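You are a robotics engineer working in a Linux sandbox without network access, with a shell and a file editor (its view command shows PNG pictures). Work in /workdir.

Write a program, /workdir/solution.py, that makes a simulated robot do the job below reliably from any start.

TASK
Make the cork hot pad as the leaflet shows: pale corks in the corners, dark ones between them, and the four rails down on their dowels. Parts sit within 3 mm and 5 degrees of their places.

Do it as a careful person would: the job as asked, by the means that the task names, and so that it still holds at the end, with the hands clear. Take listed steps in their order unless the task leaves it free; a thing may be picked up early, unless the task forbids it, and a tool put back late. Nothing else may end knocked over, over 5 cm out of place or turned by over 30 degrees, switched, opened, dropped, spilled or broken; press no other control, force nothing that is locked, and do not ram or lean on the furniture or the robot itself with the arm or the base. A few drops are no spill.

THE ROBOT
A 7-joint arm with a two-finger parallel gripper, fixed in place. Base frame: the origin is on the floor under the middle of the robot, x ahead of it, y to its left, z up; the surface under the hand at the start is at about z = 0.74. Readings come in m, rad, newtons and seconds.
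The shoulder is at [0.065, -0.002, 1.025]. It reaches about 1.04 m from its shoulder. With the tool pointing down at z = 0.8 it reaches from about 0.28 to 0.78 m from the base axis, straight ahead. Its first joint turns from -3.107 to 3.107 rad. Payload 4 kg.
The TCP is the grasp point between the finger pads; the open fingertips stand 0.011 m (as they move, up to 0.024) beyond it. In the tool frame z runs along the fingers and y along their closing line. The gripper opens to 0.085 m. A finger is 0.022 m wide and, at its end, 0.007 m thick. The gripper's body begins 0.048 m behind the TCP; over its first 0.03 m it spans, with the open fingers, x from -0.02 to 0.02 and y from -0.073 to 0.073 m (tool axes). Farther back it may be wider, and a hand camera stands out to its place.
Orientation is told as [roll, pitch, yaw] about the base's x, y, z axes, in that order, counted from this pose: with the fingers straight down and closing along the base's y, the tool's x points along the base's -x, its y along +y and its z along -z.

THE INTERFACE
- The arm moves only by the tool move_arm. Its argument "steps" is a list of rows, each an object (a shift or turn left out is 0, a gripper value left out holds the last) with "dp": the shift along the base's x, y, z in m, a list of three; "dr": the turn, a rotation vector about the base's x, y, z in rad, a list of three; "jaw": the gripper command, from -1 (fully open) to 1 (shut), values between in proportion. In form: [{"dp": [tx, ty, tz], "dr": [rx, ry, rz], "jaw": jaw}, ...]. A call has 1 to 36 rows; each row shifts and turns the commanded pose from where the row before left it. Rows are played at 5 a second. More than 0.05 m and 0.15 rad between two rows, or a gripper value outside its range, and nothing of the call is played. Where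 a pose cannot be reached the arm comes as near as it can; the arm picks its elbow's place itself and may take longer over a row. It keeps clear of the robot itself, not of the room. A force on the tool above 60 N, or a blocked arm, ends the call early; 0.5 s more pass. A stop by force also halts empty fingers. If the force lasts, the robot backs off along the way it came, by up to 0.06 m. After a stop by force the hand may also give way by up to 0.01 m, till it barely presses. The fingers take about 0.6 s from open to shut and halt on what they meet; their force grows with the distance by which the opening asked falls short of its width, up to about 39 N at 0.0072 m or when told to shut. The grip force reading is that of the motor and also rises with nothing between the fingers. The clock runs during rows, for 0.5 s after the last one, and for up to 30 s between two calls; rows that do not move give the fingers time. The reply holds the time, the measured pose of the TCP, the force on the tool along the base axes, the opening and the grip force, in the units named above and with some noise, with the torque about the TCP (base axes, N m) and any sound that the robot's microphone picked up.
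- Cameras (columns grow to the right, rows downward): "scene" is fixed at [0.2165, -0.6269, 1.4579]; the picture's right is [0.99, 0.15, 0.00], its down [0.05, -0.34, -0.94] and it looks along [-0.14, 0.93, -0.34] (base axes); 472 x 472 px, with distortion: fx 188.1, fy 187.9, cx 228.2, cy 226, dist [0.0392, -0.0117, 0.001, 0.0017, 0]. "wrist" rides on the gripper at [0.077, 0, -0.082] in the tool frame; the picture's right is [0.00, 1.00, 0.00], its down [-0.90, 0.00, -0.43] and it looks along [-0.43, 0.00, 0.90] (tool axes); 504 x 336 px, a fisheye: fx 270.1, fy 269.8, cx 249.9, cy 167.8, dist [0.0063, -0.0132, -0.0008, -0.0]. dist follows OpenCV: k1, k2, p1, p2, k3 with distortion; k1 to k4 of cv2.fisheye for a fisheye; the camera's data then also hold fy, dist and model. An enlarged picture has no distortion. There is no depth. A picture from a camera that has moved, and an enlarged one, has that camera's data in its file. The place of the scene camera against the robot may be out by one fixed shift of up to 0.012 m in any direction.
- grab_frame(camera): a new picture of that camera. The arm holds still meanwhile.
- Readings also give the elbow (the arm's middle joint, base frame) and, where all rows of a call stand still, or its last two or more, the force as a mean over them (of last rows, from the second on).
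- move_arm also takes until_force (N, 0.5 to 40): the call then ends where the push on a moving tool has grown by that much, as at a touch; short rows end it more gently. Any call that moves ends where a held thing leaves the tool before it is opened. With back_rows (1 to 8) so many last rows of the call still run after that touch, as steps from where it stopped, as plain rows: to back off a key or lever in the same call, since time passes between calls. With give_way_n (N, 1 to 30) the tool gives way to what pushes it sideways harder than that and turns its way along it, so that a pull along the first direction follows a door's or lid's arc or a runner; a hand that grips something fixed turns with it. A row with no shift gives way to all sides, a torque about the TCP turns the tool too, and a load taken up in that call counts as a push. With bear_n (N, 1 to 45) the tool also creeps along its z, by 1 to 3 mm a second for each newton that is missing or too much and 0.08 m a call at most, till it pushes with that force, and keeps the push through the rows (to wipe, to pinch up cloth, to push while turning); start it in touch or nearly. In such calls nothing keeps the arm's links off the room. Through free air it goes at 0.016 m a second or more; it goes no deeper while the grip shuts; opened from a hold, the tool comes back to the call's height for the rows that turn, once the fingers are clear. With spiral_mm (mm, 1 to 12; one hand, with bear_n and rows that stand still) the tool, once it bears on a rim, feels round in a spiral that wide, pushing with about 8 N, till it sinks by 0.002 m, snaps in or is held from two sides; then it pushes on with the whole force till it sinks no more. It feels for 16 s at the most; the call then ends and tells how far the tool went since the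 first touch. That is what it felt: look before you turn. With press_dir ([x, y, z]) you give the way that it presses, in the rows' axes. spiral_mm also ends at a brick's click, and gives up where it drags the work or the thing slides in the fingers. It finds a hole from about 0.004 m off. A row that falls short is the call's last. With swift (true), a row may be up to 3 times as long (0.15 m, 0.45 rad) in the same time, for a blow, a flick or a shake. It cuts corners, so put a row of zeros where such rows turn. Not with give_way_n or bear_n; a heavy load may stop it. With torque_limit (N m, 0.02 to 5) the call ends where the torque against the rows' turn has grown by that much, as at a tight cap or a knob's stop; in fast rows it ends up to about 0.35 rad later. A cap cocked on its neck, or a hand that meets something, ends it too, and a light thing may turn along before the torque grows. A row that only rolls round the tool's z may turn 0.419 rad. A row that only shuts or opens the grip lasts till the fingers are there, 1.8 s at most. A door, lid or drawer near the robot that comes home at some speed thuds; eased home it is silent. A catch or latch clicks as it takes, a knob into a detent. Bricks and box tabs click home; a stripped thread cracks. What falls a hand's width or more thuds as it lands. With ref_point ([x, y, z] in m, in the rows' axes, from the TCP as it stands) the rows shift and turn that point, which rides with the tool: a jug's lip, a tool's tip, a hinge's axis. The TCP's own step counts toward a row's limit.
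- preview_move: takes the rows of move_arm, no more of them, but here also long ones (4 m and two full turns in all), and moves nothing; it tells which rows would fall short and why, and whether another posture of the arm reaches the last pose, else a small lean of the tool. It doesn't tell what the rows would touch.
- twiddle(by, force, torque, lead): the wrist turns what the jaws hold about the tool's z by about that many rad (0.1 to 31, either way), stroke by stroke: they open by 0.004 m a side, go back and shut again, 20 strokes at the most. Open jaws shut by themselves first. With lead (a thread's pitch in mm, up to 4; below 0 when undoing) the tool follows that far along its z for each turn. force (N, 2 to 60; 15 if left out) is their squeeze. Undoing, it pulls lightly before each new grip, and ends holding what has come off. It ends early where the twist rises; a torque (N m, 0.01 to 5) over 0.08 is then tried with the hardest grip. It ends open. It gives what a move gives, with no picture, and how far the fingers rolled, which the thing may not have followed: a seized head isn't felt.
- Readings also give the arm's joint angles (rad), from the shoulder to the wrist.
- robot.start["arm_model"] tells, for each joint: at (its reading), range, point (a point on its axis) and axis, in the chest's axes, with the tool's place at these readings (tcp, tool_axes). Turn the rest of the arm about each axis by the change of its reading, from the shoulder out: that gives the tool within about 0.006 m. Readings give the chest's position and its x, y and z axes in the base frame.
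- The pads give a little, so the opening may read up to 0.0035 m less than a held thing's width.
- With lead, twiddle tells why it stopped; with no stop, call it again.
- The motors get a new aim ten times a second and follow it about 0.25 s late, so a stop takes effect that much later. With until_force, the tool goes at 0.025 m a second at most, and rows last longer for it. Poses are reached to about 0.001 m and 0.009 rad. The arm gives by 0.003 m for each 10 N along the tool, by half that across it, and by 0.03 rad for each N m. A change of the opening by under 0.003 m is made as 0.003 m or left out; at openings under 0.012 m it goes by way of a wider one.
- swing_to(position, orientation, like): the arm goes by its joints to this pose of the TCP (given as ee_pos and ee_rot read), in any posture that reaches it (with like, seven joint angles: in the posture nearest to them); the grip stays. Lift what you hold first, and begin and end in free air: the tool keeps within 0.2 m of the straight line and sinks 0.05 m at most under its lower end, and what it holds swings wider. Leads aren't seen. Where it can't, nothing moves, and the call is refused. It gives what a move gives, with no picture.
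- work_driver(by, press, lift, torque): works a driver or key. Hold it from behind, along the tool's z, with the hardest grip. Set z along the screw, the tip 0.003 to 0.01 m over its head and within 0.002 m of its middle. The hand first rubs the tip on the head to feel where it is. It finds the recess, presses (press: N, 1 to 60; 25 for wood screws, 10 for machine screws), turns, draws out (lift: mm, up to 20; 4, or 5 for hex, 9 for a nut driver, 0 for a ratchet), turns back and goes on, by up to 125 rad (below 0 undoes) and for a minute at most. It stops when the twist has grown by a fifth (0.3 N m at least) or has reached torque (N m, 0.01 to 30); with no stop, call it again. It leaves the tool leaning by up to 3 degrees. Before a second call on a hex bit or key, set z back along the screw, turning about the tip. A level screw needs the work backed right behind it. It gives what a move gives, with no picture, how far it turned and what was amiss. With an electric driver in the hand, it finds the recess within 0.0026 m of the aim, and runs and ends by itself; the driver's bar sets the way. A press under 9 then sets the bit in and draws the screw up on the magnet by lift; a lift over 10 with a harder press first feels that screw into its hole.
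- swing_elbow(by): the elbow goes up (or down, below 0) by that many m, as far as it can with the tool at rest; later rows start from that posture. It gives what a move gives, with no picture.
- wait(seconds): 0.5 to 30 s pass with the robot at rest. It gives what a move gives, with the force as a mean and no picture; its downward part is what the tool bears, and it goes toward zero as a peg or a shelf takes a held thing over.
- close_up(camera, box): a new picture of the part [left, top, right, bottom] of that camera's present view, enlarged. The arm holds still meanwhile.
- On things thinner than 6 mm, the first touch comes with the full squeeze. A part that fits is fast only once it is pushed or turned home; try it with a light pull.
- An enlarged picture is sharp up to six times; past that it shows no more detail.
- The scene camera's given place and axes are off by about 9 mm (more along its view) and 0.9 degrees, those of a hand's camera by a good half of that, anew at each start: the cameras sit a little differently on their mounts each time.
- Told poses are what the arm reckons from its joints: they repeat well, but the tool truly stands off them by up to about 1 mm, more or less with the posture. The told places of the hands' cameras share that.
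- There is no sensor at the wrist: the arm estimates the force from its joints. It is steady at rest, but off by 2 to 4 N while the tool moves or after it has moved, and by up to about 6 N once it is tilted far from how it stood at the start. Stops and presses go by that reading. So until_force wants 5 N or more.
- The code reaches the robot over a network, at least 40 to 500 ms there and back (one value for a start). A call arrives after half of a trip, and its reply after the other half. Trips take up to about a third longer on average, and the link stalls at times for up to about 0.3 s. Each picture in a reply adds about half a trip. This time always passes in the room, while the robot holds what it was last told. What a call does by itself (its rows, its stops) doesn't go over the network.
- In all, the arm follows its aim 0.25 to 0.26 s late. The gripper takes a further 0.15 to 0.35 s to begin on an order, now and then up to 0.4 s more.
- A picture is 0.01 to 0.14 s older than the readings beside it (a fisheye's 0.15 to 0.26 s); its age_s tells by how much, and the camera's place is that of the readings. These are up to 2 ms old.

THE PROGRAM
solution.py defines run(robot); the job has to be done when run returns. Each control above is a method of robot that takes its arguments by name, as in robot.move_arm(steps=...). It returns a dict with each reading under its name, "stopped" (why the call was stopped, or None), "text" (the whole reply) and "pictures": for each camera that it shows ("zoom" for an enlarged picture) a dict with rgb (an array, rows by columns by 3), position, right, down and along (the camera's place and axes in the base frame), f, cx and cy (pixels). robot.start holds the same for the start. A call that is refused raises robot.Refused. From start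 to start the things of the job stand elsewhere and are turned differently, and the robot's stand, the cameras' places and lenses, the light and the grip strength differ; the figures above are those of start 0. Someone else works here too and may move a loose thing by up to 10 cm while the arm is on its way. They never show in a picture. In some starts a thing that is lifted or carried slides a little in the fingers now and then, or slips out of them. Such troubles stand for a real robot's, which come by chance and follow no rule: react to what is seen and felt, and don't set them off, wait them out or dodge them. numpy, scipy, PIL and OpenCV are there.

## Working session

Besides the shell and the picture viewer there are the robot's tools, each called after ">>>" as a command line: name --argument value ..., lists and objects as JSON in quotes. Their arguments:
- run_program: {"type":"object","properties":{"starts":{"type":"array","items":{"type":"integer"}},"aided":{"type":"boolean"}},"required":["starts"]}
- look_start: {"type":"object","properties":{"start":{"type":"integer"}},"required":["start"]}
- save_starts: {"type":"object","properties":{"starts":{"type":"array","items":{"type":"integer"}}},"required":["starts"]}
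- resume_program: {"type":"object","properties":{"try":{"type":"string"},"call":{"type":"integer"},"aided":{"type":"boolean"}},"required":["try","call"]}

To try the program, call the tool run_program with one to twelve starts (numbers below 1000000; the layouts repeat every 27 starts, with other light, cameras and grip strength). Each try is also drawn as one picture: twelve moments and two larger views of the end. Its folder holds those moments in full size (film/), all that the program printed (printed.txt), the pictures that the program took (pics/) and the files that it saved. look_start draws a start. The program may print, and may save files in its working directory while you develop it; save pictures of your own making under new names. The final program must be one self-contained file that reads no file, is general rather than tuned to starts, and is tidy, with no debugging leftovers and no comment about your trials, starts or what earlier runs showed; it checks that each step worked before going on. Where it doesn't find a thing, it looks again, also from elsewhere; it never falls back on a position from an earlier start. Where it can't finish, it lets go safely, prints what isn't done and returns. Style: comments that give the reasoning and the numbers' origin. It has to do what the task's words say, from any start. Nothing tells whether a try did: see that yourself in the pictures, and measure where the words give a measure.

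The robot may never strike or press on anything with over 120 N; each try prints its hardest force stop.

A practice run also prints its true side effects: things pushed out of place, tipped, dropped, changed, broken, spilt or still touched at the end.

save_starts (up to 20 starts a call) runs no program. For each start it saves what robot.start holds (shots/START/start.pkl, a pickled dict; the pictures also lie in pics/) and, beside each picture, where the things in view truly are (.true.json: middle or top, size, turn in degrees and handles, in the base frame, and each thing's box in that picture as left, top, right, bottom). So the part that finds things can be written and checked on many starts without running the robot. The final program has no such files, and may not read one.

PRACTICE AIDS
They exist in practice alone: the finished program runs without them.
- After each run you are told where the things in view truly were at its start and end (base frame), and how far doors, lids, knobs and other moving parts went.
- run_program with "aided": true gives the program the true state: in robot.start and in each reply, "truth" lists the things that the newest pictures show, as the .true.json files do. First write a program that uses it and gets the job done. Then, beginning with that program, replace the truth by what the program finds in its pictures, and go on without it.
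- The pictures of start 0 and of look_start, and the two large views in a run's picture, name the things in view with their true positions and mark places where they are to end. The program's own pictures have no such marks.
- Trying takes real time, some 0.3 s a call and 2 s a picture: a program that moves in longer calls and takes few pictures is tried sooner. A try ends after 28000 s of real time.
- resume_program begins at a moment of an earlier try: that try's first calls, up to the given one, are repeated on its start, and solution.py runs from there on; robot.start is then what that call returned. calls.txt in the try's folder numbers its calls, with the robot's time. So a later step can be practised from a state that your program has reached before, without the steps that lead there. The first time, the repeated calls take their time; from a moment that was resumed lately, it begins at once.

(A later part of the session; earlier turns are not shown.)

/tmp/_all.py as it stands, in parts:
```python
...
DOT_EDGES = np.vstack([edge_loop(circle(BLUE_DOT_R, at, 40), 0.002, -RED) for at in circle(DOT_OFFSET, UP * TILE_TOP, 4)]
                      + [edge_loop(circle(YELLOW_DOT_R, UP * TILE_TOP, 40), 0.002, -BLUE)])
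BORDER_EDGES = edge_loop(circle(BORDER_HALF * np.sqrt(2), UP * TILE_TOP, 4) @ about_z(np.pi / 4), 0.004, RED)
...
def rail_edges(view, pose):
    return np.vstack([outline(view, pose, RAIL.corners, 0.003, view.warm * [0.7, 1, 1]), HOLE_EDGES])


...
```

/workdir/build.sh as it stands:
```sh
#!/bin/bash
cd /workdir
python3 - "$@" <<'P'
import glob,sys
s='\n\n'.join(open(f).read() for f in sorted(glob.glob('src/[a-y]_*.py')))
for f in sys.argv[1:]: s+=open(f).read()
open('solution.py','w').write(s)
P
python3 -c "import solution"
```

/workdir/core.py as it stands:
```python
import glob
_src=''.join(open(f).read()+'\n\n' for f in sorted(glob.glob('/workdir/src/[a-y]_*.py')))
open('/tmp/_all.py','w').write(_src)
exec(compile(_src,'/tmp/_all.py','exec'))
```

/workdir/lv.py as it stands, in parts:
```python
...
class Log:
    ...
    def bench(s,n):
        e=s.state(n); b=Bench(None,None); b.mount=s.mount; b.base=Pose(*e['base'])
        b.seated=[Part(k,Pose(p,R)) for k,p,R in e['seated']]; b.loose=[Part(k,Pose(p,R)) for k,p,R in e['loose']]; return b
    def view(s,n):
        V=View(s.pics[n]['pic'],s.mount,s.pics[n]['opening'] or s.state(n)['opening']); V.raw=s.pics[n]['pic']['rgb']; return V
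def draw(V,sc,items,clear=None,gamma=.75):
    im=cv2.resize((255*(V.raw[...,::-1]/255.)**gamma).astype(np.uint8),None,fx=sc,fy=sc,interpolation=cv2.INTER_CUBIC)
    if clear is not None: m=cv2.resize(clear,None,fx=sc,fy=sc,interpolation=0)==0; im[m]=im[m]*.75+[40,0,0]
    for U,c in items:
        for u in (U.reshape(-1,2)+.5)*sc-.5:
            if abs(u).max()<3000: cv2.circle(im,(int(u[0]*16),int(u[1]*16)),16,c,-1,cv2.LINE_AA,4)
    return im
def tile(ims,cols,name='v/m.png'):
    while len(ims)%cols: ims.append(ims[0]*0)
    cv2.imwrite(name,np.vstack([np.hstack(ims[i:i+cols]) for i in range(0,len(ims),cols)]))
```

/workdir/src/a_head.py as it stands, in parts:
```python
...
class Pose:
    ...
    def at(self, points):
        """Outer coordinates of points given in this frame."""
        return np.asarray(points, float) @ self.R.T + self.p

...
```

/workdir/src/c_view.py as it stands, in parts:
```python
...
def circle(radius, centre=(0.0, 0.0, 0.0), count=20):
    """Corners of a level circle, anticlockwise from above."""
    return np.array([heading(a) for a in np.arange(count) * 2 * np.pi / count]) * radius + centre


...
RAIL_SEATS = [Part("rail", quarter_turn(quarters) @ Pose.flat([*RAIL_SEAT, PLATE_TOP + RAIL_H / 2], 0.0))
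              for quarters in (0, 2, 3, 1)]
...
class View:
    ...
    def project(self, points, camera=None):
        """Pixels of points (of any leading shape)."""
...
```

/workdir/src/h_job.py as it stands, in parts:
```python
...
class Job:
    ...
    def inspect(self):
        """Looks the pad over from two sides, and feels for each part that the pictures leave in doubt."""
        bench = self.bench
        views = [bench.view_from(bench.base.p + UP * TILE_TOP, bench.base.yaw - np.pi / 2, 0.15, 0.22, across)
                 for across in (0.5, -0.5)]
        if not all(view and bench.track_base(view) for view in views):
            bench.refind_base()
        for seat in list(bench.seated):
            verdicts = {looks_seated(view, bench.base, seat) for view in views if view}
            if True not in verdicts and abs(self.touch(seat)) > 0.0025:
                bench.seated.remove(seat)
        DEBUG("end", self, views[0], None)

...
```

```bash
cd /workdir && sed -i 's/if True not in verdicts and abs(self.touch(seat)) > 0.0025:/if verdicts - {None} != {True} and abs(self.touch(seat)) > 0.0025:/' src/h_job.py && ./build.sh dbg.py
```

```text
(no output)
```

>>> run_program --starts '[6,3,15]'

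```text
start 6: the program ran to its end; ended at 809 s after 496 calls; force stops 0; side effects: none; picture: runs/013_start6/film.png
truly, at the start (base frame, m): hot pad base middle [0.567, 0.453, 0.754], turned -43.0 degrees; frame rail middle [0.504, 0.306, 0.748], turned -40.0 degrees; frame rail middle [0.387, 0.327, 0.748], turned -58.0 degrees; frame rail middle [0.31, 0.688, 0.748], turned 32.0 degrees; frame rail middle [0.741, 0.156, 0.748], turned 35.0 degrees; pale wine cork middle [0.755, 0.265, 0.751], turned -87.0 degrees; pale wine cork middle [0.401, 0.521, 0.751], turned -46.0 degrees; pale wine cork middle [0.449, 0.633, 0.751], turned -51.0 degrees; pale wine cork middle [0.579, 0.13, 0.751], turned -30.0 degrees; pale wine cork middle [0.36, 0.578, 0.751], turned -64.0 degrees; pale wine cork middle [0.397, 0.413, 0.751], turned 111.0 degrees; pale wine cork middle [0.534, 0.625, 0.751], turned -40.0 degrees; pale wine cork middle [0.632, 0.313, 0.751], turned -53.0 degrees; dark wine cork middle [0.756, 0.418, 0.751], turned -47.0 degrees; dark wine cork middle [0.375, 0.489, 0.751], turned -45.0 degrees; dark wine cork middle [0.3, 0.436, 0.751], turned -29.0 degrees
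truly, at the end (base frame, m): hot pad base middle [0.529, 0.413, 0.754], turned -42.0 degrees; frame rail middle [0.477, 0.341, 0.758], turned -42.0 degrees; frame rail middle [0.582, 0.484, 0.758], turned -42.0 degrees; frame rail middle [0.31, 0.688, 0.748], turned 32.0 degrees; frame rail middle [0.704, 0.152, 0.748], turned 35.0 degrees; pale wine cork middle [0.594, 0.407, 0.761], turned -42.0 degrees; pale wine cork middle [0.534, 0.496, 0.761], turned -42.0 degrees; pale wine cork middle [0.541, 0.349, 0.761], turned -42.0 degrees; pale wine cork middle [0.611, 0.426, 0.761], turned -42.0 degrees; pale wine cork middle [0.465, 0.419, 0.761], turned -43.0 degrees; pale wine cork middle [0.517, 0.477, 0.761], turned 138.0 degrees; pale wine cork middle [0.524, 0.329, 0.761], turned -42.0 degrees; pale wine cork middle [0.447, 0.401, 0.761], turned -42.0 degrees; dark wine cork middle [0.559, 0.387, 0.761], turned -132.0 degrees; dark wine cork middle [0.481, 0.457, 0.761], turned -133.0 degrees; dark wine cork middle [0.555, 0.461, 0.761], turned 47.0 degrees
Not finished: a rail would not go into its place. Still missing: 2 x rail

start 3: the program ran to its end; ended at 599 s after 391 calls; force stops 0; side effects: none; picture: runs/013_start3/film.png
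truly, at the start (base frame, m): hot pad base middle [0.431, 0.426, 0.754], turned -43.0 degrees; frame rail middle [0.302, 0.344, 0.748], turned -46.0 degrees; frame rail middle [0.333, 0.23, 0.748], turned -50.0 degrees; frame rail middle [0.217, 0.679, 0.748], turned -122.0 degrees; frame rail middle [0.712, 0.201, 0.748], turned 51.0 degrees; pale wine cork middle [0.58, 0.289, 0.751], turned -136.0 degrees; pale wine cork middle [0.272, 0.494, 0.751], turned -42.0 degrees; pale wine cork middle [0.318, 0.668, 0.751], turned -36.0 degrees; pale wine cork middle [0.51, 0.174, 0.751], turned 112.0 degrees; pale wine cork middle [0.221, 0.546, 0.751], turned -43.0 degrees; pale wine cork middle [0.205, 0.38, 0.751], turned -46.0 degrees; pale wine cork middle [0.391, 0.613, 0.751], turned -75.0 degrees; pale wine cork middle [0.491, 0.275, 0.751], turned -43.0 degrees; dark wine cork middle [0.631, 0.221, 0.751], turned -61.0 degrees; dark wine cork middle [0.299, 0.536, 0.751], turned -29.0 degrees; dark wine cork middle [0.198, 0.509, 0.751], turned -38.0 degrees
truly, at the end (base frame, m): hot pad base middle [0.431, 0.427, 0.754], turned -43.0 degrees; frame rail middle [0.378, 0.356, 0.758], turned -43.0 degrees; frame rail middle [0.485, 0.497, 0.758], turned -43.0 degrees; frame rail middle [0.502, 0.373, 0.758], turned -133.0 degrees; frame rail middle [0.36, 0.48, 0.758], turned -133.0 degrees; pale wine cork middle [0.496, 0.42, 0.761], turned 137.0 degrees; pale wine cork middle [0.42, 0.49, 0.761], turned -43.0 degrees; pale wine cork middle [0.424, 0.344, 0.761], turned -43.0 degrees; pale wine cork middle [0.442, 0.363, 0.761], turned 137.0 degrees; pale wine cork middle [0.349, 0.414, 0.761], turned -43.0 degrees; pale wine cork middle [0.367,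 0.433, 0.761], turned -43.0 degrees; pale wine cork middle [0.437, 0.508, 0.761], turned -43.0 degrees; pale wine cork middle [0.513, 0.437, 0.761], turned -43.0 degrees; dark wine cork middle [0.46, 0.401, 0.761], turned -133.0 degrees; dark wine cork middle [0.403, 0.454, 0.761], turned 47.0 degrees; dark wine cork middle [0.457, 0.473, 0.761], turned 47.0 degrees
The hot pad is assembled.

start 15: the program ran to its end; ended at 689 s after 450 calls; force stops 0; side effects: none; picture: runs/013_start15/film.png
truly, at the start (base frame, m): hot pad base middle [0.571, 0.388, 0.754], turned -41.0 degrees; frame rail middle [0.474, 0.269, 0.748], turned -45.0 degrees; frame rail middle [0.481, 0.186, 0.748], turned -39.0 degrees; frame rail middle [0.272, 0.51, 0.748], turned 56.0 degrees; frame rail middle [0.888, 0.166, 0.748], turned 23.0 degrees; pale wine cork middle [0.789, 0.316, 0.751], turned -61.0 degrees; pale wine cork middle [0.377, 0.297, 0.751], turned -66.0 degrees; pale wine cork middle [0.446, 0.617, 0.751], turned 40.0 degrees; pale wine cork middle [0.691, 0.061, 0.751], turned -68.0 degrees; pale wine cork middle [0.4, 0.464, 0.751], turned -60.0 degrees; pale wine cork middle [0.379, 0.409, 0.751], turned -33.0 degrees; pale wine cork middle [0.472, 0.531, 0.751], turned -37.0 degrees; pale wine cork middle [0.668, 0.209, 0.751], turned -49.0 degrees; dark wine cork middle [0.75, 0.188, 0.751], turned -56.0 degrees; dark wine cork middle [0.453, 0.48, 0.751], turned -40.0 degrees; dark wine cork middle [0.304, 0.427, 0.751], turned -147.0 degrees
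truly, at the end (base frame, m): hot pad base middle [0.561, 0.377, 0.754], turned -41.0 degrees; frame rail middle [0.511, 0.304, 0.758], turned -41.0 degrees; frame rail middle [0.488, 0.428, 0.758], turned -131.0 degrees; frame rail middle [0.612, 0.45, 0.758], turned 139.0 degrees; frame rail middle [0.703, 0.164, 0.748], turned 23.0 degrees; pale wine cork middle [0.575, 0.313, 0.761], turned -41.0 degrees; pale wine cork middle [0.48, 0.362, 0.761], turned -41.0 degrees; pale wine cork middle [0.558, 0.294, 0.761], turned -40.0 degrees; pale wine cork middle [0.625, 0.372, 0.761], turned -40.0 degrees; pale wine cork middle [0.547, 0.44, 0.761], turned -41.0 degrees; pale wine cork middle [0.496, 0.382, 0.761], turned -41.0 degrees; pale wine cork middle [0.564, 0.459, 0.761], turned -41.0 degrees; pale wine cork middle [0.641, 0.392, 0.761], turned -40.0 degrees; dark wine cork middle [0.585, 0.425, 0.761], turned -131.0 degrees; dark wine cork middle [0.532, 0.403, 0.761], turned 49.0 degrees; dark wine cork middle [0.513, 0.42, 0.761], turned -131.0 degrees
Not finished: no rail could be found and taken. Still missing: 1 x rail
```

```bash
cd /workdir && for r in 6 15; do echo == $r; grep -v ' side \| step \| before \| track ' runs/013_start$r/log.txt | awk '$1>250' | cut -c1-170 | grep -v 'stop move_arm'; done
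```

```text
== 6
257 t409.1 gripped rail [54.1, -150.5, 8.0] w 18.0 lean 0.0 play 10.0 open 17.9 F [ 3.13 -1.04  0.79] err [-1.0, -0.4, 0.4]
260 t412.4 hover True [566.3, 454.1, 740.4] -42.61
260 t412.4 rail in hand [0.5, -0.0, 1.3] [0.   0.16 0.  ] 0.79
262 t414.3 rail in hand [-0.0, -0.0, 0.1] [0.   0.16 0.  ] 0.72
264 t417.4 down [9.0, -88.5, 18.0] tip 32.4 lean 0.0 err [-0.6, -0.2, 0.2] F [ 2.48 -0.8   0.44] open 17.9
267 t420.4 rail look 1.0 0.726
267 t420.4 seen True None
270 t425.6 touched -0.5 12 F [ 0.6 -3.3  1.8]
278 t440.0 drawn (0.059, 0.26) [-0.6, 108.5, 79.5] 50.3
284 t450.3 gripped rail [-47.6, -157.7, 8.0] w 18.0 lean 0.0 play 10.0 open 17.9 F [ 1.26 -1.54 -0.39] err [-0.5, 0.6, -0.5]
287 t454.8 hover True [529.3, 412.7, 740.4] -42.25
287 t454.8 rail in hand [-3.4, 0.0, 2.2] [ 0.  -0.3  0. ] 0.74
289 t456.8 rail in hand [-0.1, -0.0, -0.2] [ 0.   -0.21  0.  ] 0.74
291 t459.9 down [-9.0, 88.5, 18.0] tip 34.0 lean 0.0 err [0.1, 0.6, 2.0] F [ 0.5  -4.24  3.98] open 17.9
292 t462.9 down [-9.0, 88.5, 18.0] tip 33.9 lean 0.0 err [0.6, 0.1, 1.9] F [ 1.62 -0.27  3.9 ] open 17.9
293 t465.9 down [-9.0, 88.5, 18.0] tip 33.0 lean 0.0 err [1.4, -1.0, 1.0] F [ 4.1  -4.66  1.96] open 17.9
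296 t468.2 hover True [529.4, 412.2, 740.4] -42.4
296 t468.2 rail in hand [-0.2, 0.0, -0.2] [ 0.   -0.04 -0.  ] 0.74
298 t470.1 rail in hand [0.1, 0.0, 0.1] [-0.   -0.04  0.  ] 0.71
300 t473.2 down [-9.0, 88.5, 18.0] tip 33.9 lean 0.0 err [0.0, 0.5, 1.8] F [ 0.58 -2.24  1.86] open 17.9
301 t476.2 down [-9.0, 88.5, 18.0] tip 33.6 lean 0.0 err [0.8, -0.2, 1.5] F [ 2.64 -1.34  3.5 ] open 17.9
302 t479.2 down [-9.0, 88.5, 18.0] tip 31.5 lean 0.0 err [0.6, -0.7, -0.6] F [ 5.09 -1.89 -0.55] open 17.9
305 t482.1 rail look 1.0 0.844
305 t482.1 seen True None
308 t486.8 touched -0.9 12 F [ 0.7 -3.   8.6]
314 t497.8 gripped rail [329.8, -48.8, 8.0] w 18.0 lean 0.0 play 10.0 open 17.9 F [ 0.73 -2.45  0.5 ] err [0.6, 0.8, -0.3]
317 t503.6 hover True [529.3, 413.4, 740.4] -42.12
317 t503.6 rail in hand [-3.9, 0.0, 0.5] [-0.    0.37 -0.  ] 0.64
319 t505.4 rail in hand [0.7, -0.0, 1.7] [-0.   -0.61 -0.  ] 0.61
321 t509.1 down [-88.5, -9.0, 18.0] tip 35.0 lean 0.0 err [0.4, 0.5, 4.7] F [ 1.97 -4.28  9.17] open 17.9
322 t512.1 down [-88.5, -9.0, 18.0] tip 34.9 lean 0.0 err [1.0, 1.2, 4.6] F [ 3.11 -2.91  8.41] open 17.9
323 t515.1 down [-88.5, -9.0, 18.0] tip 34.8 lean 0.0 err [0.9, 1.0, 4.5] F [ 1.83 -2.76  8.59] open 17.9
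326 t517.3 hover True [529.0, 413.2, 740.4] -42.13
326 t517.3 rail in hand [-0.5, 0.0, -1.3] [-0.   -0.38  0.  ] 0.63
328 t519.1 rail in hand [0.4, 0.0, 0.9] [-0.   -0.83 -0.  ] 0.57
330 t522.8 down [-88.5, -9.0, 18.0] tip 35.1 lean 0.0 err [0.2, 1.0, 4.4] F [ 0.42 -3.53  6.47] open 17.9
331 t525.8 down [-88.5, -9.0, 18.0] tip 35.1 lean 0.0 err [0.5, 1.2, 4.4] F [ 1.75 -1.81  5.85] open 17.9
332 t528.8 down [-88.5, -9.0, 18.0] tip 35.0 lean 0.0 err [1.1, 1.1, 4.3] F [ 2.48 -1.15  6.21] open 17.9
335 t531.0 hover True [529.2, 413.5, 740.4] -42.03
335 t531.0 rail in hand [-0.4, 0.0, -0.7] [-0.   -0.44 -0.  ] 0.63
337 t532.9 rail in hand [0.4, 0.0, 0.9] [ 0.  -0.9 -0. ] 0.6
339 t535.9 down [-88.5, -9.0, 18.0] tip 35.0 lean 0.0 err [0.6, 0.9, 4.5] F [ 1.91 -2.17  5.72] open 17.9
340 t538.9 down [-88.5, -9.0, 18.0] tip 35.0 lean 0.0 err [0.8, 1.2, 4.5] F [ 1.59 -2.4   7.19] open 17.9
341 t541.9 down [-88.5, -9.0, 18.0] tip 34.8 lean 0.0 err [1.3, 1.5, 4.3] F [ 0.95 -1.55  7.21] open 17.9
346 t553.6 shifted rail [329.2, -49.4, 8.0] w 18.0 lean 0.0 play 10.0 open 28.1 F [ 2.1 -2.7 -0.8] err [-24.6, -24.4, 49.1]
351 t560.9 gripped rail [326.5, -84.5, 8.0] w 18.0 lean 0.0 play 10.0 open 17.9 F [ 0.92 -2.45  0.14] err [0.4, 0.5, 0.3]
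354 t566.7 hover True [529.2, 412.9, 740.4] -41.98
354 t566.7 rail in hand [-3.5, 0.0, 0.2] [ 0.    0.18 -0.  ] 0.65
356 t568.6 rail in hand [0.4, 0.0, 0.8] [-0.   -0.23  0.  ] 0.56
358 t571.9 down [-88.5, -9.0, 18.0] tip 35.4 lean 0.0 err [0.6, -0.1, 4.9] F [-0.32 -2.22  7.24] open 17.9
359 t574.9 down [-88.5, -9.0, 18.0] tip 35.4 lean 0.0 err [1.0, 0.3, 4.9] F [ 0.7  -0.81  6.77] open 17.9
360 t577.9 down [-88.5, -9.0, 18.0] tip 35.2 lean 0.0 err [0.9, 0.6, 4.7] F [ 0.51 -3.23  5.72] open 17.9
363 t580.1 hover True [529.3, 413.1, 740.4] -42.02
363 t580.1 rail in hand [-0.2, -0.0, -0.4] [-0.   -0.27 -0.  ] 0.64
365 t581.9 rail in hand [0.2, 0.0, 0.5] [ 0.   -0.57 -0.  ] 0.55
367 t585.6 down [-88.5, -9.0, 18.0] tip 35.3 lean 0.0 err [0.4, -0.0, 4.9] F [ 0.68 -2.64  8.34] open 17.9
368 t588.5 down [-88.5, -9.0, 18.0] tip 35.4 lean 0.0 err [0.5, 0.5, 5.0] F [ 1.59 -1.66  8.08] open 17.9
369 t591.5 down [-88.5, -9.0, 18.0] tip 35.2 lean 0.0 err [0.5, 1.0, 4.8] F [ 1.08 -3.38  6.95] open 17.9
372 t593.7 hover True [529.2, 413.6, 740.4] -42.22
372 t593.7 rail in hand [-0.4, 0.0, -0.7] [-0.   -0.35 -0.  ] 0.61
374 t595.6 rail in hand [0.7, -0.0, 1.7] [-0.   -1.28 -0.  ] 0.6
376 t599.4 down [-88.5, -9.0, 18.0] tip 35.2 lean 0.0 err [0.1, 0.6, 4.4] F [ 0.49 -3.34  8.19] open 17.9
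377 t602.4 down [-88.5, -9.0, 18.0] tip 35.2 lean 0.0 err [0.2, 0.7, 4.4] F [ 1.47 -2.33  9.35] open 17.9
378 t605.3 down [-88.5, -9.0, 18.0] tip 35.0 lean 0.0 err [0.5, 1.2, 4.2] F [ 2.9  -2.39  8.79] open 17.9
383 t617.1 shifted rail [326.2, -84.2, 8.0] w 18.0 lean 0.0 play 10.0 open 28.1 F [ 2.4 -1.  -0.7] err [-9.6, 4.0, 49.5]
388 t624.4 gripped rail [315.8, -87.2, 8.0] w 18.0 lean 0.0 play 10.0 open 17.9 F [ 1.91 -3.99  0.91] err [0.3, -0.2, 0.3]
391 t630.2 hover True [529.3, 413.0, 740.4] -42.07
391 t630.2 rail in hand [-2.8, 0.0, 0.8] [-0.   -0.13 -0.  ] 0.65
395 t635.3 down [-88.5, -9.0, 18.0] tip 35.6 lean 0.0 err [1.3, -0.2, 4.9] F [-0.07 -3.83  4.71] open 17.9
396 t638.3 down [-88.5, -9.0, 18.0] tip 35.6 lean 0.0 err [1.4, -0.0, 4.9] F [-0.43 -4.05  6.08] open 17.9
397 t641.3 down [-88.5, -9.0, 18.0] tip 35.8 lean 0.0 err [1.4, 0.4, 5.1] F [ 0.87 -0.86  6.23] open 17.9
400 t643.5 hover True [529.1, 413.5, 740.4] -42.1
400 t643.5 rail in hand [0.0, -0.0, -0.2] [-0.   -0.73 -0.  ] 0.64
402 t645.4 rail in hand [0.0, 0.0, 0.1] [ 0.   -0.82 -0.  ] 0.52
404 t648.5 down [-88.5, -9.0, 18.0] tip 35.6 lean 0.0 err [0.6, 0.1, 4.8] F [ 0.44 -3.94  5.99] open 17.9
405 t651.5 down [-88.5, -9.0, 18.0] tip 35.6 lean 0.0 err [0.8, 0.3, 4.8] F [ 1.45 -2.59  5.54] open 17.9
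406 t654.4 down [-88.5, -9.0, 18.0] tip 35.2 lean 0.0 err [1.1, 1.1, 4.4] F [ 0.62 -2.69  5.26] open 17.9
409 t656.6 hover True [529.1, 413.2, 740.4] -42.08
409 t656.6 rail in hand [-0.2, 0.0, -0.1] [ 0.   -0.37 -0.  ] 0.64
411 t658.5 rail in hand [0.2, -0.0, 0.5] [-0.   -0.61 -0.  ] 0.52
413 t662.1 down [-88.5, -9.0, 18.0] tip 35.4 lean 0.0 err [0.5, 0.1, 5.0] F [ 0.49 -3.32  6.55] open 17.9
414 t665.1 down [-88.5, -9.0, 18.0] tip 35.5 lean 0.0 err [0.8, 1.0, 5.1] F [ 2.33 -2.89  6.25] open 17.9
415 t668.1 down [-88.5, -9.0, 18.0] tip 35.5 lean 0.0 err [0.8, 0.9, 5.1] F [ 0.68 -1.57  5.57] open 17.9
420 t679.8 shifted rail [316.0, -86.9, 8.0] w 18.0 lean 0.0 play 10.0 open 28.1 F [ 2.8 -1.6 -2.2] err [5.8, 4.7, 49.3]
425 t687.2 gripped rail [316.0, -80.2, 8.0] w 18.0 lean 0.0 play 10.0 open 17.9 F [ 2.38 -1.57  1.6 ] err [0.6, -0.5, 0.6]
428 t693.0 hover True [529.2, 413.3, 740.4] -42.17
428 t693.0 rail in hand [-3.0, 0.0, -0.2] [-0.    0.18 -0.  ] 0.64
430 t694.9 rail in hand [0.6, -0.0, 1.6] [-0.   -0.75 -0.  ] 0.58
432 t698.9 down [-88.5, -9.0, 18.0] tip 35.8 lean 0.0 err [-0.1, 0.5, 5.3] F [ 1.29 -2.56  9.26] open 17.9
433 t701.9 down [-88.5, -9.0, 18.0] tip 35.8 lean 0.0 err [0.1, 0.7, 5.3] F [ 1.4  -2.34  9.27] open 17.9
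434 t704.9 down [-88.5, -9.0, 18.0] tip 35.6 lean 0.0 err [1.1, 1.1, 5.1] F [ 1.78 -1.7  10.06] open 17.9
437 t707.9 hover True [529.3, 413.5, 740.4] -42.19
437 t707.9 rail in hand [-0.4, 0.0, -1.4] [ 0.   -0.49 -0.  ] 0.62
439 t709.7 rail in hand [0.4, 0.0, 1.0] [ 0.   -1.05 -0.  ] 0.55
441 t712.8 down [-88.5, -9.0, 18.0] tip 35.6 lean 0.0 err [0.1, 0.5, 4.7] F [ 0.43 -4.8   8.52] open 17.9
442 t715.8 down [-88.5, -9.0, 18.0] tip 35.6 lean 0.0 err [0.3, 0.8, 4.7] F [ 1.7  -3.26  8.26] open 17.9
443 t718.8 down [-88.5, -9.0, 18.0] tip 35.7 lean 0.0 err [0.9, 1.5, 4.8] F [ 1.97 -3.21  5.61] open 17.9
446 t721.0 hover True [529.2, 413.3, 740.4] -42.13
446 t721.0 rail in hand [-0.3, 0.0, -1.0] [ 0.   -0.26 -0.  ] 0.67
448 t722.9 rail in hand [0.6, -0.0, 1.5] [ 0.   -1.13 -0.  ] 0.67
450 t726.1 down [-88.5, -9.0, 18.0] tip 35.4 lean 0.0 err [0.3, 0.6, 4.6] F [ 2.42 -2.62  8.43] open 17.9
451 t729.1 down [-88.5, -9.0, 18.0] tip 35.3 lean 0.0 err [0.5, 0.7, 4.5] F [ 2.56 -2.47  8.41] open 17.9
452 t732.1 down [-88.5, -9.0, 18.0] tip 35.4 lean 0.0 err [1.1, 0.9, 4.6] F [ 2.14 -3.2   7.08] open 17.9
457 t743.8 shifted rail [316.2, -79.5, 8.0] w 18.0 lean 0.0 play 10.0 open 28.1 F [ 0.6 -3.5 -0.8] err [-11.0, 4.6, 49.0]
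462 t751.1 gripped rail [304.3, -82.3, 8.0] w 18.0 lean 0.0 play 10.0 open 17.9 F [ 1.13 -2.13  0.72] err [-0.7, 0.2, 0.8]
465 t756.7 hover True [529.7, 413.3, 740.4] -42.16
465 t756.7 rail in hand [-2.7, -0.0, -0.3] [-0.    0.06 -0.  ] 0.66
467 t758.6 rail in hand [0.7, -0.0, 1.5] [ 0.   -0.75  0.  ] 0.6
469 t762.2 down [-88.5, -9.0, 18.0] tip 36.0 lean 0.0 err [0.4, 0.9, 5.2] F [-0.49 -4.04  5.33] open 17.9
470 t765.1 down [-88.5, -9.0, 18.0] tip 36.0 lean 0.0 err [0.8, 1.3, 5.2] F [-0.42 -3.79  5.88] open 17.9
471 t768.1 down [-88.5, -9.0, 18.0] tip 36.0 lean 0.0 err [1.2, 1.4, 5.2] F [ 1.87 -1.22  5.44] open 17.9
474 t770.4 hover True [529.3, 413.5, 740.4] -42.16
474 t770.4 rail in hand [-0.4, -0.0, -1.1] [ 0.   -0.31 -0.  ] 0.62
476 t772.2 rail in hand [0.3, -0.0, 0.7] [ 0.   -0.71  0.  ] 0.56
478 t775.3 down [-88.5, -9.0, 18.0] tip 35.9 lean 0.0 err [0.5, 1.0, 5.1] F [ 2.75 -3.32  6.32] open 17.9
479 t778.3 down [-88.5, -9.0, 18.0] tip 36.1 lean 0.0 err [0.8, 0.9, 5.3] F [ 2.79 -3.34  6.45] open 17.9
480 t781.2 down [-88.5, -9.0, 18.0] tip 36.1 lean 0.0 err [1.2, 1.3, 5.3] F [ 2.01 -3.2   5.1 ] open 17.9
483 t783.5 hover True [529.1, 413.5, 740.4] -42.21
483 t783.5 rail in hand [-0.3, -0.0, -0.6] [-0.   -0.39  0.  ] 0.62
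485 t785.4 rail in hand [0.7, -0.0, 1.8] [ 0.   -1.39  0.  ] 0.71
487 t789.2 down [-88.5, -9.0, 18.0] tip 35.6 lean 0.0 err [0.2, 0.7, 4.6] F [-0.52 -5.42  6.78] open 17.9
488 t792.2 down [-88.5, -9.0, 18.0] tip 35.6 lean 0.0 err [0.3, 0.8, 4.6] F [ 0.96 -3.58  6.32] open 17.9
489 t795.1 down [-88.5, -9.0, 18.0] tip 35.5 lean 0.0 err [0.2, 0.8, 4.5] F [ 1.37 -2.79  8.04] open 17.9
494 t806.7 shifted rail [304.6, -82.6, 8.0] w 18.0 lean 0.0 play 10.0 open 28.1 F [ 2.5 -2.8 -1.6] err [4.3, 5.0, 49.2]
== 15
251 t393.6 hover True [570.6, 388.1, 741.5] -40.58
251 t393.6 rail in hand [0.4, 0.0, -0.5] [ 0.  -0.2  0. ] 0.85
253 t395.3 rail in hand [-0.0, -0.0, -0.2] [ 0.   -0.33  0.  ] 0.79
255 t398.6 down [9.0, -88.5, 18.0] tip 31.8 lean 0.0 err [-0.4, 0.1, 0.1] F [ 2.24 -2.22  2.1 ] open 18.0
258 t401.9 rail look 1.0 0.714
258 t401.9 seen True None
261 t406.7 touched -1.2 12 F [ 0.8 -1.3  1.9]
269 t419.3 drawn (0.017, 0.15) [0.5, 110.3, 79.6] 50.4
275 t429.4 gripped rail [-307.0, -84.2, 8.0] w 18.0 lean 0.0 play 10.0 open 18.0 F [ 2.55 -0.63  2.38] err [0.3, 0.2, -0.4]
278 t434.8 hover True [560.9, 376.9, 741.5] -40.65
278 t434.8 rail in hand [-1.6, 0.0, 0.1] [-0.   -0.11 -0.  ] 0.77
280 t436.7 rail in hand [0.1, 0.0, 0.1] [-0.   -0.19 -0.  ] 0.79
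282 t440.1 down [-9.0, 88.5, 18.0] tip 32.8 lean 0.0 err [0.3, -0.4, 0.9] F [-0.06 -2.32  4.02] open 18.0
285 t443.4 rail look 1.0 0.659
285 t443.4 seen True None
288 t448.4 touched -1.0 12 F [ 0.6 -1.   1.9]
294 t458.7 gripped rail [63.7, -196.9, 8.0] w 18.0 lean 0.0 play 10.0 open 18.0 F [3.1  0.12 0.6 ] err [-0.3, 0.5, -0.3]
297 t463.7 hover True [561.1, 376.1, 741.5] -40.49
297 t463.7 rail in hand [-0.5, -0.0, 0.1] [-0.   0.1 -0. ] 0.67
299 t465.6 rail in hand [0.1, 0.0, 0.8] [-0.   -0.47 -0.  ] 0.49
301 t468.8 down [-88.5, -9.0, 18.0] tip 29.8 lean 0.0 err [-0.4, 0.2, -0.8] F [ 3.97 -0.55  1.45] open 18.0
304 t472.1 rail look 1.0 0.575
304 t472.1 seen False None
307 t476.9 touched -1.2 12 F [-0.9 -3.7 11.5]
313 t488.2 gripped rail [384.5, 55.8, 8.0] w 18.0 lean 0.41 play 10.0 open 18.0 F [ 0.71 -2.34  1.31] err [-0.6, 0.8, 1.0]
318 t498.9 shifted rail [384.5, 55.8, 8.0] w 18.0 lean 0.41 play 10.0 open 28.1 F [ 0.3 -0.4 -1. ] err [-175.1, -24.3, 53.0]
323 t506.9 gripped rail [268.3, -76.8, 8.0] w 18.0 lean 0.0 play 10.0 open 18.0 F [ 0.07 -1.75  2.03] err [-0.5, 0.6, 0.6]
326 t510.9 hover True [561.1, 376.6, 741.5] -40.73
326 t510.9 rail in hand [-1.1, 0.0, -0.6] [-0.    0.13  0.  ] 0.7
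328 t512.8 rail in hand [0.0, 0.0, 0.0] [-0.    0.12  0.  ] 0.67
331 t515.5 hover True [561.2, 376.7, 741.5] -40.44
331 t515.5 rail in hand [-0.1, -0.0, 0.0] [0.   0.02 0.  ] 0.72
333 t517.4 rail in hand [0.0, -0.0, 0.1] [-0.   -0.03  0.  ] 0.73
336 t520.1 hover True [560.9, 376.5, 741.5] -40.57
336 t520.1 rail in hand [-0.0, -0.0, -0.2] [0.   0.07 0.  ] 0.7
338 t522.0 rail in hand [0.1, 0.0, 0.2] [ 0.   -0.02  0.  ] 0.72
343 t532.3 shifted rail [268.0, -78.4, 8.0] w 18.0 lean 0.0 play 10.0 open 28.1 F [ 0.8 -0.8 -0.4] err [-9.6, 4.8, 50.2]
348 t539.6 gripped rail [256.9, -81.1, 8.0] w 18.0 lean 0.0 play 10.0 open 18.0 F [ 3.3  -0.43  2.07] err [0.5, -0.5, 1.3]
351 t543.7 hover True [560.5, 377.5, 741.5] -40.59
351 t543.7 rail in hand [-0.9, -0.0, -1.0] [ 0.   -0.13  0.  ] 0.71
353 t545.7 rail in hand [0.0, -0.0, 0.1] [ 0.   -0.16 -0.  ] 0.69
356 t548.4 hover True [560.5, 376.5, 741.5] -40.47
356 t548.4 rail in hand [-0.0, 0.0, -0.2] [-0.   -0.05  0.  ] 0.72
358 t550.4 rail in hand [0.0, -0.0, 0.2] [ 0.   -0.11  0.  ] 0.69
361 t553.2 hover True [560.6, 376.4, 741.5] -40.47
361 t553.2 rail in hand [-0.0, 0.0, -0.1] [ 0.   -0.07 -0.  ] 0.68
363 t555.2 rail in hand [0.1, 0.0, 0.2] [ 0.   -0.25 -0.  ] 0.72
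368 t565.8 shifted rail [257.0, -81.3, 8.0] w 18.0 lean 0.0 play 10.0 open 28.1 F [ 2.1 -1.   1.3] err [4.7, 5.2, 50.0]
373 t573.2 gripped rail [257.2, -73.7, 8.0] w 18.0 lean 0.0 play 10.0 open 18.0 F [ 0.34 -0.88  0.95] err [-0.1, 0.0, 0.6]
376 t577.2 hover True [560.6, 376.7, 741.5] -40.79
376 t577.2 rail in hand [-1.1, -0.0, -0.5] [ 0.   -0.16 -0.  ] 0.71
378 t579.1 rail in hand [0.0, 0.0, -0.0] [ 0.   -0.12  0.  ] 0.68
381 t581.9 hover True [560.8, 376.3, 741.5] -40.65
381 t581.9 rail in hand [-0.0, -0.0, -0.0] [ 0.   -0.12 -0.  ] 0.73
383 t583.8 rail in hand [0.0, 0.0, 0.1] [ 0.   -0.17 -0.  ] 0.7
386 t586.7 hover True [560.6, 376.5, 741.5] -40.7
386 t586.7 rail in hand [-0.1, -0.0, 0.1] [-0.   -0.26 -0.  ] 0.7
388 t588.6 rail in hand [0.1, -0.0, -0.1] [-0.   -0.14 -0.  ] 0.7
393 t600.7 shifted rail [257.6, -72.8, 8.0] w 18.0 lean 0.0 play 10.0 open 28.1 F [ 0.8 -0.6  0.1] err [-9.9, 5.6, 50.1]
398 t608.3 gripped rail [246.4, -74.8, 8.0] w 18.0 lean 0.0 play 10.0 open 18.0 F [ 1.19 -2.06  0.52] err [0.3, 0.2, 0.6]
401 t612.3 hover True [560.7, 376.8, 741.5] -40.71
401 t612.3 rail in hand [-1.6, -0.0, -0.8] [-0.    0.01  0.  ] 0.68
403 t614.3 rail in hand [-0.0, -0.0, 0.1] [ 0.   -0.03  0.  ] 0.71
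406 t617.2 hover True [560.7, 376.4, 741.5] -40.87
406 t617.2 rail in hand [0.0, 0.0, -0.1] [-0.   -0.02  0.  ] 0.67
408 t619.1 rail in hand [0.0, 0.0, 0.1] [ 0.   -0.06 -0.  ] 0.68
411 t621.9 hover True [560.8, 376.5, 741.5] -40.53
411 t621.9 rail in hand [-0.0, 0.0, -0.1] [-0.    0.03  0.  ] 0.68
413 t623.8 rail in hand [-0.0, -0.0, 0.1] [-0.   -0.05  0.  ] 0.67
418 t634.5 shifted rail [246.1, -75.7, 8.0] w 18.0 lean 0.0 play 10.0 open 28.1 F [ 1.5 -1.4  1.1] err [5.1, 5.1, 49.9]
```

```bash
cd /workdir && for r in 3 6 15; do echo == $r; grep ' track ' runs/013_start$r/log.txt | awk '{print $1,$4,$5,$6}' | tr '\n' ' '; echo; grep ' step ' runs/013_start$r/log.txt | awk '{print $4 substr($5,1,1)}' | tr '\n' ' '; echo; grep ' before ' runs/013_start$r/log.txt | awk '{print $4}' | tr '\n' ' '; echo;  grep 'rail look' runs/013_start$r/log.txt | awk '{print $5,$6";"}' | tr '\n' ' '; echo; grep ' side ' runs/013_start$r/log.txt | awk '{print $4,$5}' | tr '\n' ' '; echo; done
```

```text
== 3
39 (142, 0.9, 35.1) 52 (145, 0.99, 33.9) 65 (217, 0.98, 15.2) 78 (208, 0.99, 13.3) 91 (139, 0.92, 27.8) 104 (140, 0.99, 31.2) 117 (213, 0.98, 12.8) 130 (209, 0.98, 13.7) 143 (187, 0.98, 26.4) 156 (234, 0.94, 17.0) 169 (218, 0.98, 19.3) 182 (220, 0.98, 19.0) 195 (187, 0.98, 30.5) 208 (177, 0.99, 23.6) 221 (205, 0.99, 18.1) 234 (151, 0.98, 25.0) 247 (163, 0.98, 14.7) 249 (133, 0.99, 9.2) 255 (219, 0.96, 34.5) 267 (134, 0.98, 4.6) 269 (115, 0.98, 4.0) 275 (181, 0.87, 19.8) 288 (124, 0.98, 2.0) 290 (100, 0.85, 0.9) 297 (163, 0.8, 7.6) 319 (98, 0.99, 0.6) 321 (89, 1.0, 0.5) 328 (96, 1.0, 0.6) 330 (89, 1.0, 0.5) 336 (143, 0.96, 13.0) 344 (112, 1.0, 0.9) 344 (112, 1.0, 0.9) 
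0.003p 0.014p 0.024p 0.022p 0.015p 0.072p 0.063p 0.023p 0.043d 0.122d 0.019d 0.105d 0.136d 0.037d 0.025d 0.132d Nonep Nonep Nonep Nonep Nonep Nonep 0.037p Nonep Nonep Nonep Nonep Nonep Nonep Nonep 0.027p 0.036p Noned 0.005d Noned 0.094d 0.039d Noned Noned 0.013d 0.107d 0.135d Noned 0.035d 0.194d Noned 0.116d Noned 
0.294 0.601 0.490 0.466 0.156 0.276 0.442 0.489 0.158 0.366 0.171 0.230 0.150 0.392 0.411 0.148 
1.0 0.701; 1.0 0.634; 1.0 0.567; 1.0 0.613; 0.715 0.524; 0.612 0.535; 0.841 0.450; 0.881 0.488; 1.0 0.521; 1.0 0.517; 1.0 0.557; 0.932 0.610; 
(190, 0.8) (181, 0.96) (44, 1.0) (71, 0.94) (181, 0.94) (14, 0.93) (81, 1.0) (54, 0.72) (194, 0.96) (40, 1.0) (165, 0.95) (151, 1.0) (50, 0.98) (63, 1.0) (26, 1.0) (32, 1.0) (167, 0.8) (104, 0.82) (18, 0.94) (36, 1.0) 
== 6
38 (137, 0.97, 35.9) 55 (142, 0.99, 35.1) 68 (214, 0.98, 13.9) 81 (208, 0.99, 13.3) 94 (133, 0.97, 27.2) 111 (136, 0.98, 28.2) 124 (213, 0.98, 13.2) 137 (208, 0.98, 13.3) 150 (218, 0.97, 12.1) 163 (203, 0.94, 16.9) 176 (180, 0.99, 25.9) 189 (217, 0.98, 18.9) 202 (185, 0.98, 32.2) 215 (175, 0.98, 27.2) 220 (175, 0.98, 28.3) 234 (203, 0.98, 17.5) 247 (156, 0.97, 25.2) 260 (167, 0.98, 15.9) 262 (136, 0.99, 9.2) 267 (231, 0.86, 25.0) 273 (73, 0.95, 5.0) 279 (101, 0.78, 6.1) 287 (143, 0.97, 13.6) 289 (126, 0.92, 8.5) 296 (143, 0.95, 13.6) 298 (127, 0.92, 8.5) 305 (206, 0.95, 33.8) 317 (129, 0.97, 2.0) 319 (98, 0.79, 0.7) 326 (118, 0.95, 1.8) 328 (96, 0.81, 0.8) 335 (119, 0.96, 1.7) 337 (100, 0.8, 0.7) 354 (122, 0.97, 1.9) 356 (99, 0.83, 0.7) 363 (123, 0.94, 1.8) 365 (97, 0.79, 0.7) 372 (116, 0.96, 1.4) 374 (97, 0.79, 0.7) 391 (123, 0.98, 2.0) 393 (99, 0.82, 0.7) 400 (117, 0.97, 1.5) 402 (97, 0.84, 0.7) 409 (122, 0.96, 2.1) 411 (100, 0.79, 0.7) 428 (119, 0.96, 1.9) 430 (99, 0.81, 0.8) 437 (119, 0.97, 1.5) 439 (96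, 0.8, 0.7) 446 (115, 0.95, 1.8) 448 (98, 0.81, 0.8) 465 (121, 0.98, 1.6) 467 (97, 0.79, 0.7) 474 (117, 0.97, 1.7) 476 (98, 0.81, 0.7) 483 (114, 0.96, 1.6) 485 (99, 0.8, 0.7) 
Nonep 0.056p 0.029p 0.031p Nonep 0.017p 0.006p 0.022p 0.157d 0.125d 0.122d 0.107d 0.097d 0.025d 0.010d 0.102d 
None 0.610 0.061 0.244 None 0.421 0.486 0.401 0.240 0.174 0.164 0.090 0.122 0.461 0.419 0.391 0.114 
1.0 0.726; 1.0 0.844; 
(169, 0.98) (58, 1.0) (47, 0.91) (188, 0.96) (0, 0.0) (68, 0.91) (147, 0.94) (78, 0.91) (197, 0.98) (149, 0.99) (26, 0.81) (157, 0.93) (128, 0.98) (39, 0.97) (0, 0.0) (48, 0.98) (140, 0.86) (138, 0.91) (26, 1.0) (18, 1.0) (19, 1.0) (21, 0.95) (24, 1.0) 
== 15
39 (140, 0.94, 34.1) 52 (147, 0.99, 31.2) 65 (218, 0.98, 16.2) 78 (217, 0.99, 15.9) 91 (137, 0.92, 29.3) 104 (143, 0.95, 27.0) 117 (217, 0.98, 15.9) 130 (216, 0.97, 14.5) 143 (177, 0.95, 22.2) 156 (241, 0.82, 10.3) 173 (201, 1.0, 27.1) 186 (233, 0.98, 23.2) 199 (194, 0.98, 26.8) 212 (225, 0.98, 22.9) 225 (198, 0.81, 21.5) 238 (135, 0.98, 25.0) 251 (167, 0.99, 16.3) 253 (135, 1.0, 10.4) 258 (224, 0.95, 39.8) 264 (131, 0.87, 9.2) 270 (154, 0.79, 9.6) 278 (147, 0.86, 13.8) 280 (131, 0.89, 10.2) 285 (205, 0.9, 38.6) 297 (115, 0.97, 2.0) 299 (96, 0.83, 0.8) 304 (168, 0.82, 8.4) 326 (95, 1.0, 0.6) 328 (86, 1.0, 0.4) 331 (96, 1.0, 0.6) 333 (87, 0.99, 0.4) 336 (95, 1.0, 0.6) 338 (88, 1.0, 0.5) 351 (93, 1.0, 0.5) 353 (90, 1.0, 0.5) 356 (94, 1.0, 0.6) 358 (89, 1.0, 0.5) 361 (94, 1.0, 0.6) 363 (88, 1.0, 0.5) 376 (97, 1.0, 0.6) 378 (88, 1.0, 0.5) 381 (98, 1.0, 0.6) 383 (88, 1.0, 0.5) 386 (93, 1.0, 0.6) 388 (88, 1.0, 0.5) 401 (97, 1.0, 0.6) 403 (89, 1.0, 0.5) 406 (97, 1.0, 0.6) 408 (89, 1.0, 0.5) 411 (97, 1.0, 0.6) 413 (88, 1.0, 0.5) 
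0.010p 6.028e-05p 0.017p 0.009p 0.025p 0.042p 0.029p 0.023p 0.084d 0.177d 0.135d 0.110d 0.115d 0.075d 0.062d 0.076d 
0.523 0.517 0.416 0.245 0.475 0.372 0.384 0.368 0.462 0.388 0.164 0.078 0.019 0.026 0.259 0.050 
1.0 0.714; 1.0 0.659; 1.0 0.575; 
(207, 0.83) (181, 0.8) (151, 0.89) (24, 0.96) (101, 0.93) (29, 1.0) (60, 0.98) (25, 0.76) (214, 0.84) (50, 0.74) (91, 0.97) (107, 0.95) (154, 0.9) (75, 0.91) (52, 0.46) (151, 0.6) (165, 0.71) (31, 0.94) (93, 0.98) (20, 1.0) (42, 1.0) (46, 0.98) (51, 1.0) (54, 0.98) 
```

```bash
cd /workdir && cat > t14.py <<'E'
from lv import *
G=Log('013_start6'); ims=[]
for n in (310,317,319):
    V=G.view(n); b=G.bench(n); it=[(V.project(b.base.at(np.vstack([DOT_EDGES,BORDER_EDGES])[:,:3])),(0,255,0))]
    for s in RAIL_SEATS[:2]:
        p=b.base@s.pose; it.append((V.project(p.at(rail_edges(V,p)[:,:3])),(0,255,255)))
    for e in (-1,1): it.append((V.project((b.base@RAIL_SEATS[2].pose).at(circle(.003,(e*.06,0,.006)))),(255,0,255)))
    if n==310:
        for q in b.loose: it.append((V.project(q.pose.at(rail_edges(V,q.pose)[:,:3])),(0,0,255)))
    ims.append(draw(V,3,it)[:,450:1100])
tile(ims,3)
print(sorted(n for n in G.pics if 305<n<325))
E
python3 t14.py 2>&1 | tail -3
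```

```text
    V=View(s.pics[n]['pic'],s.mount,s.pics[n]['opening'] or s.state(n)['opening']); V.raw=s.pics[n]['pic']['rgb']; return V
           ~~~~~~^^^
KeyError: 310
```

```bash
cd /workdir && sed -i 's/310/311/g' t14.py && python3 t14.py 2>&1 | tail -3
```

```text
[311, 317, 319]
```

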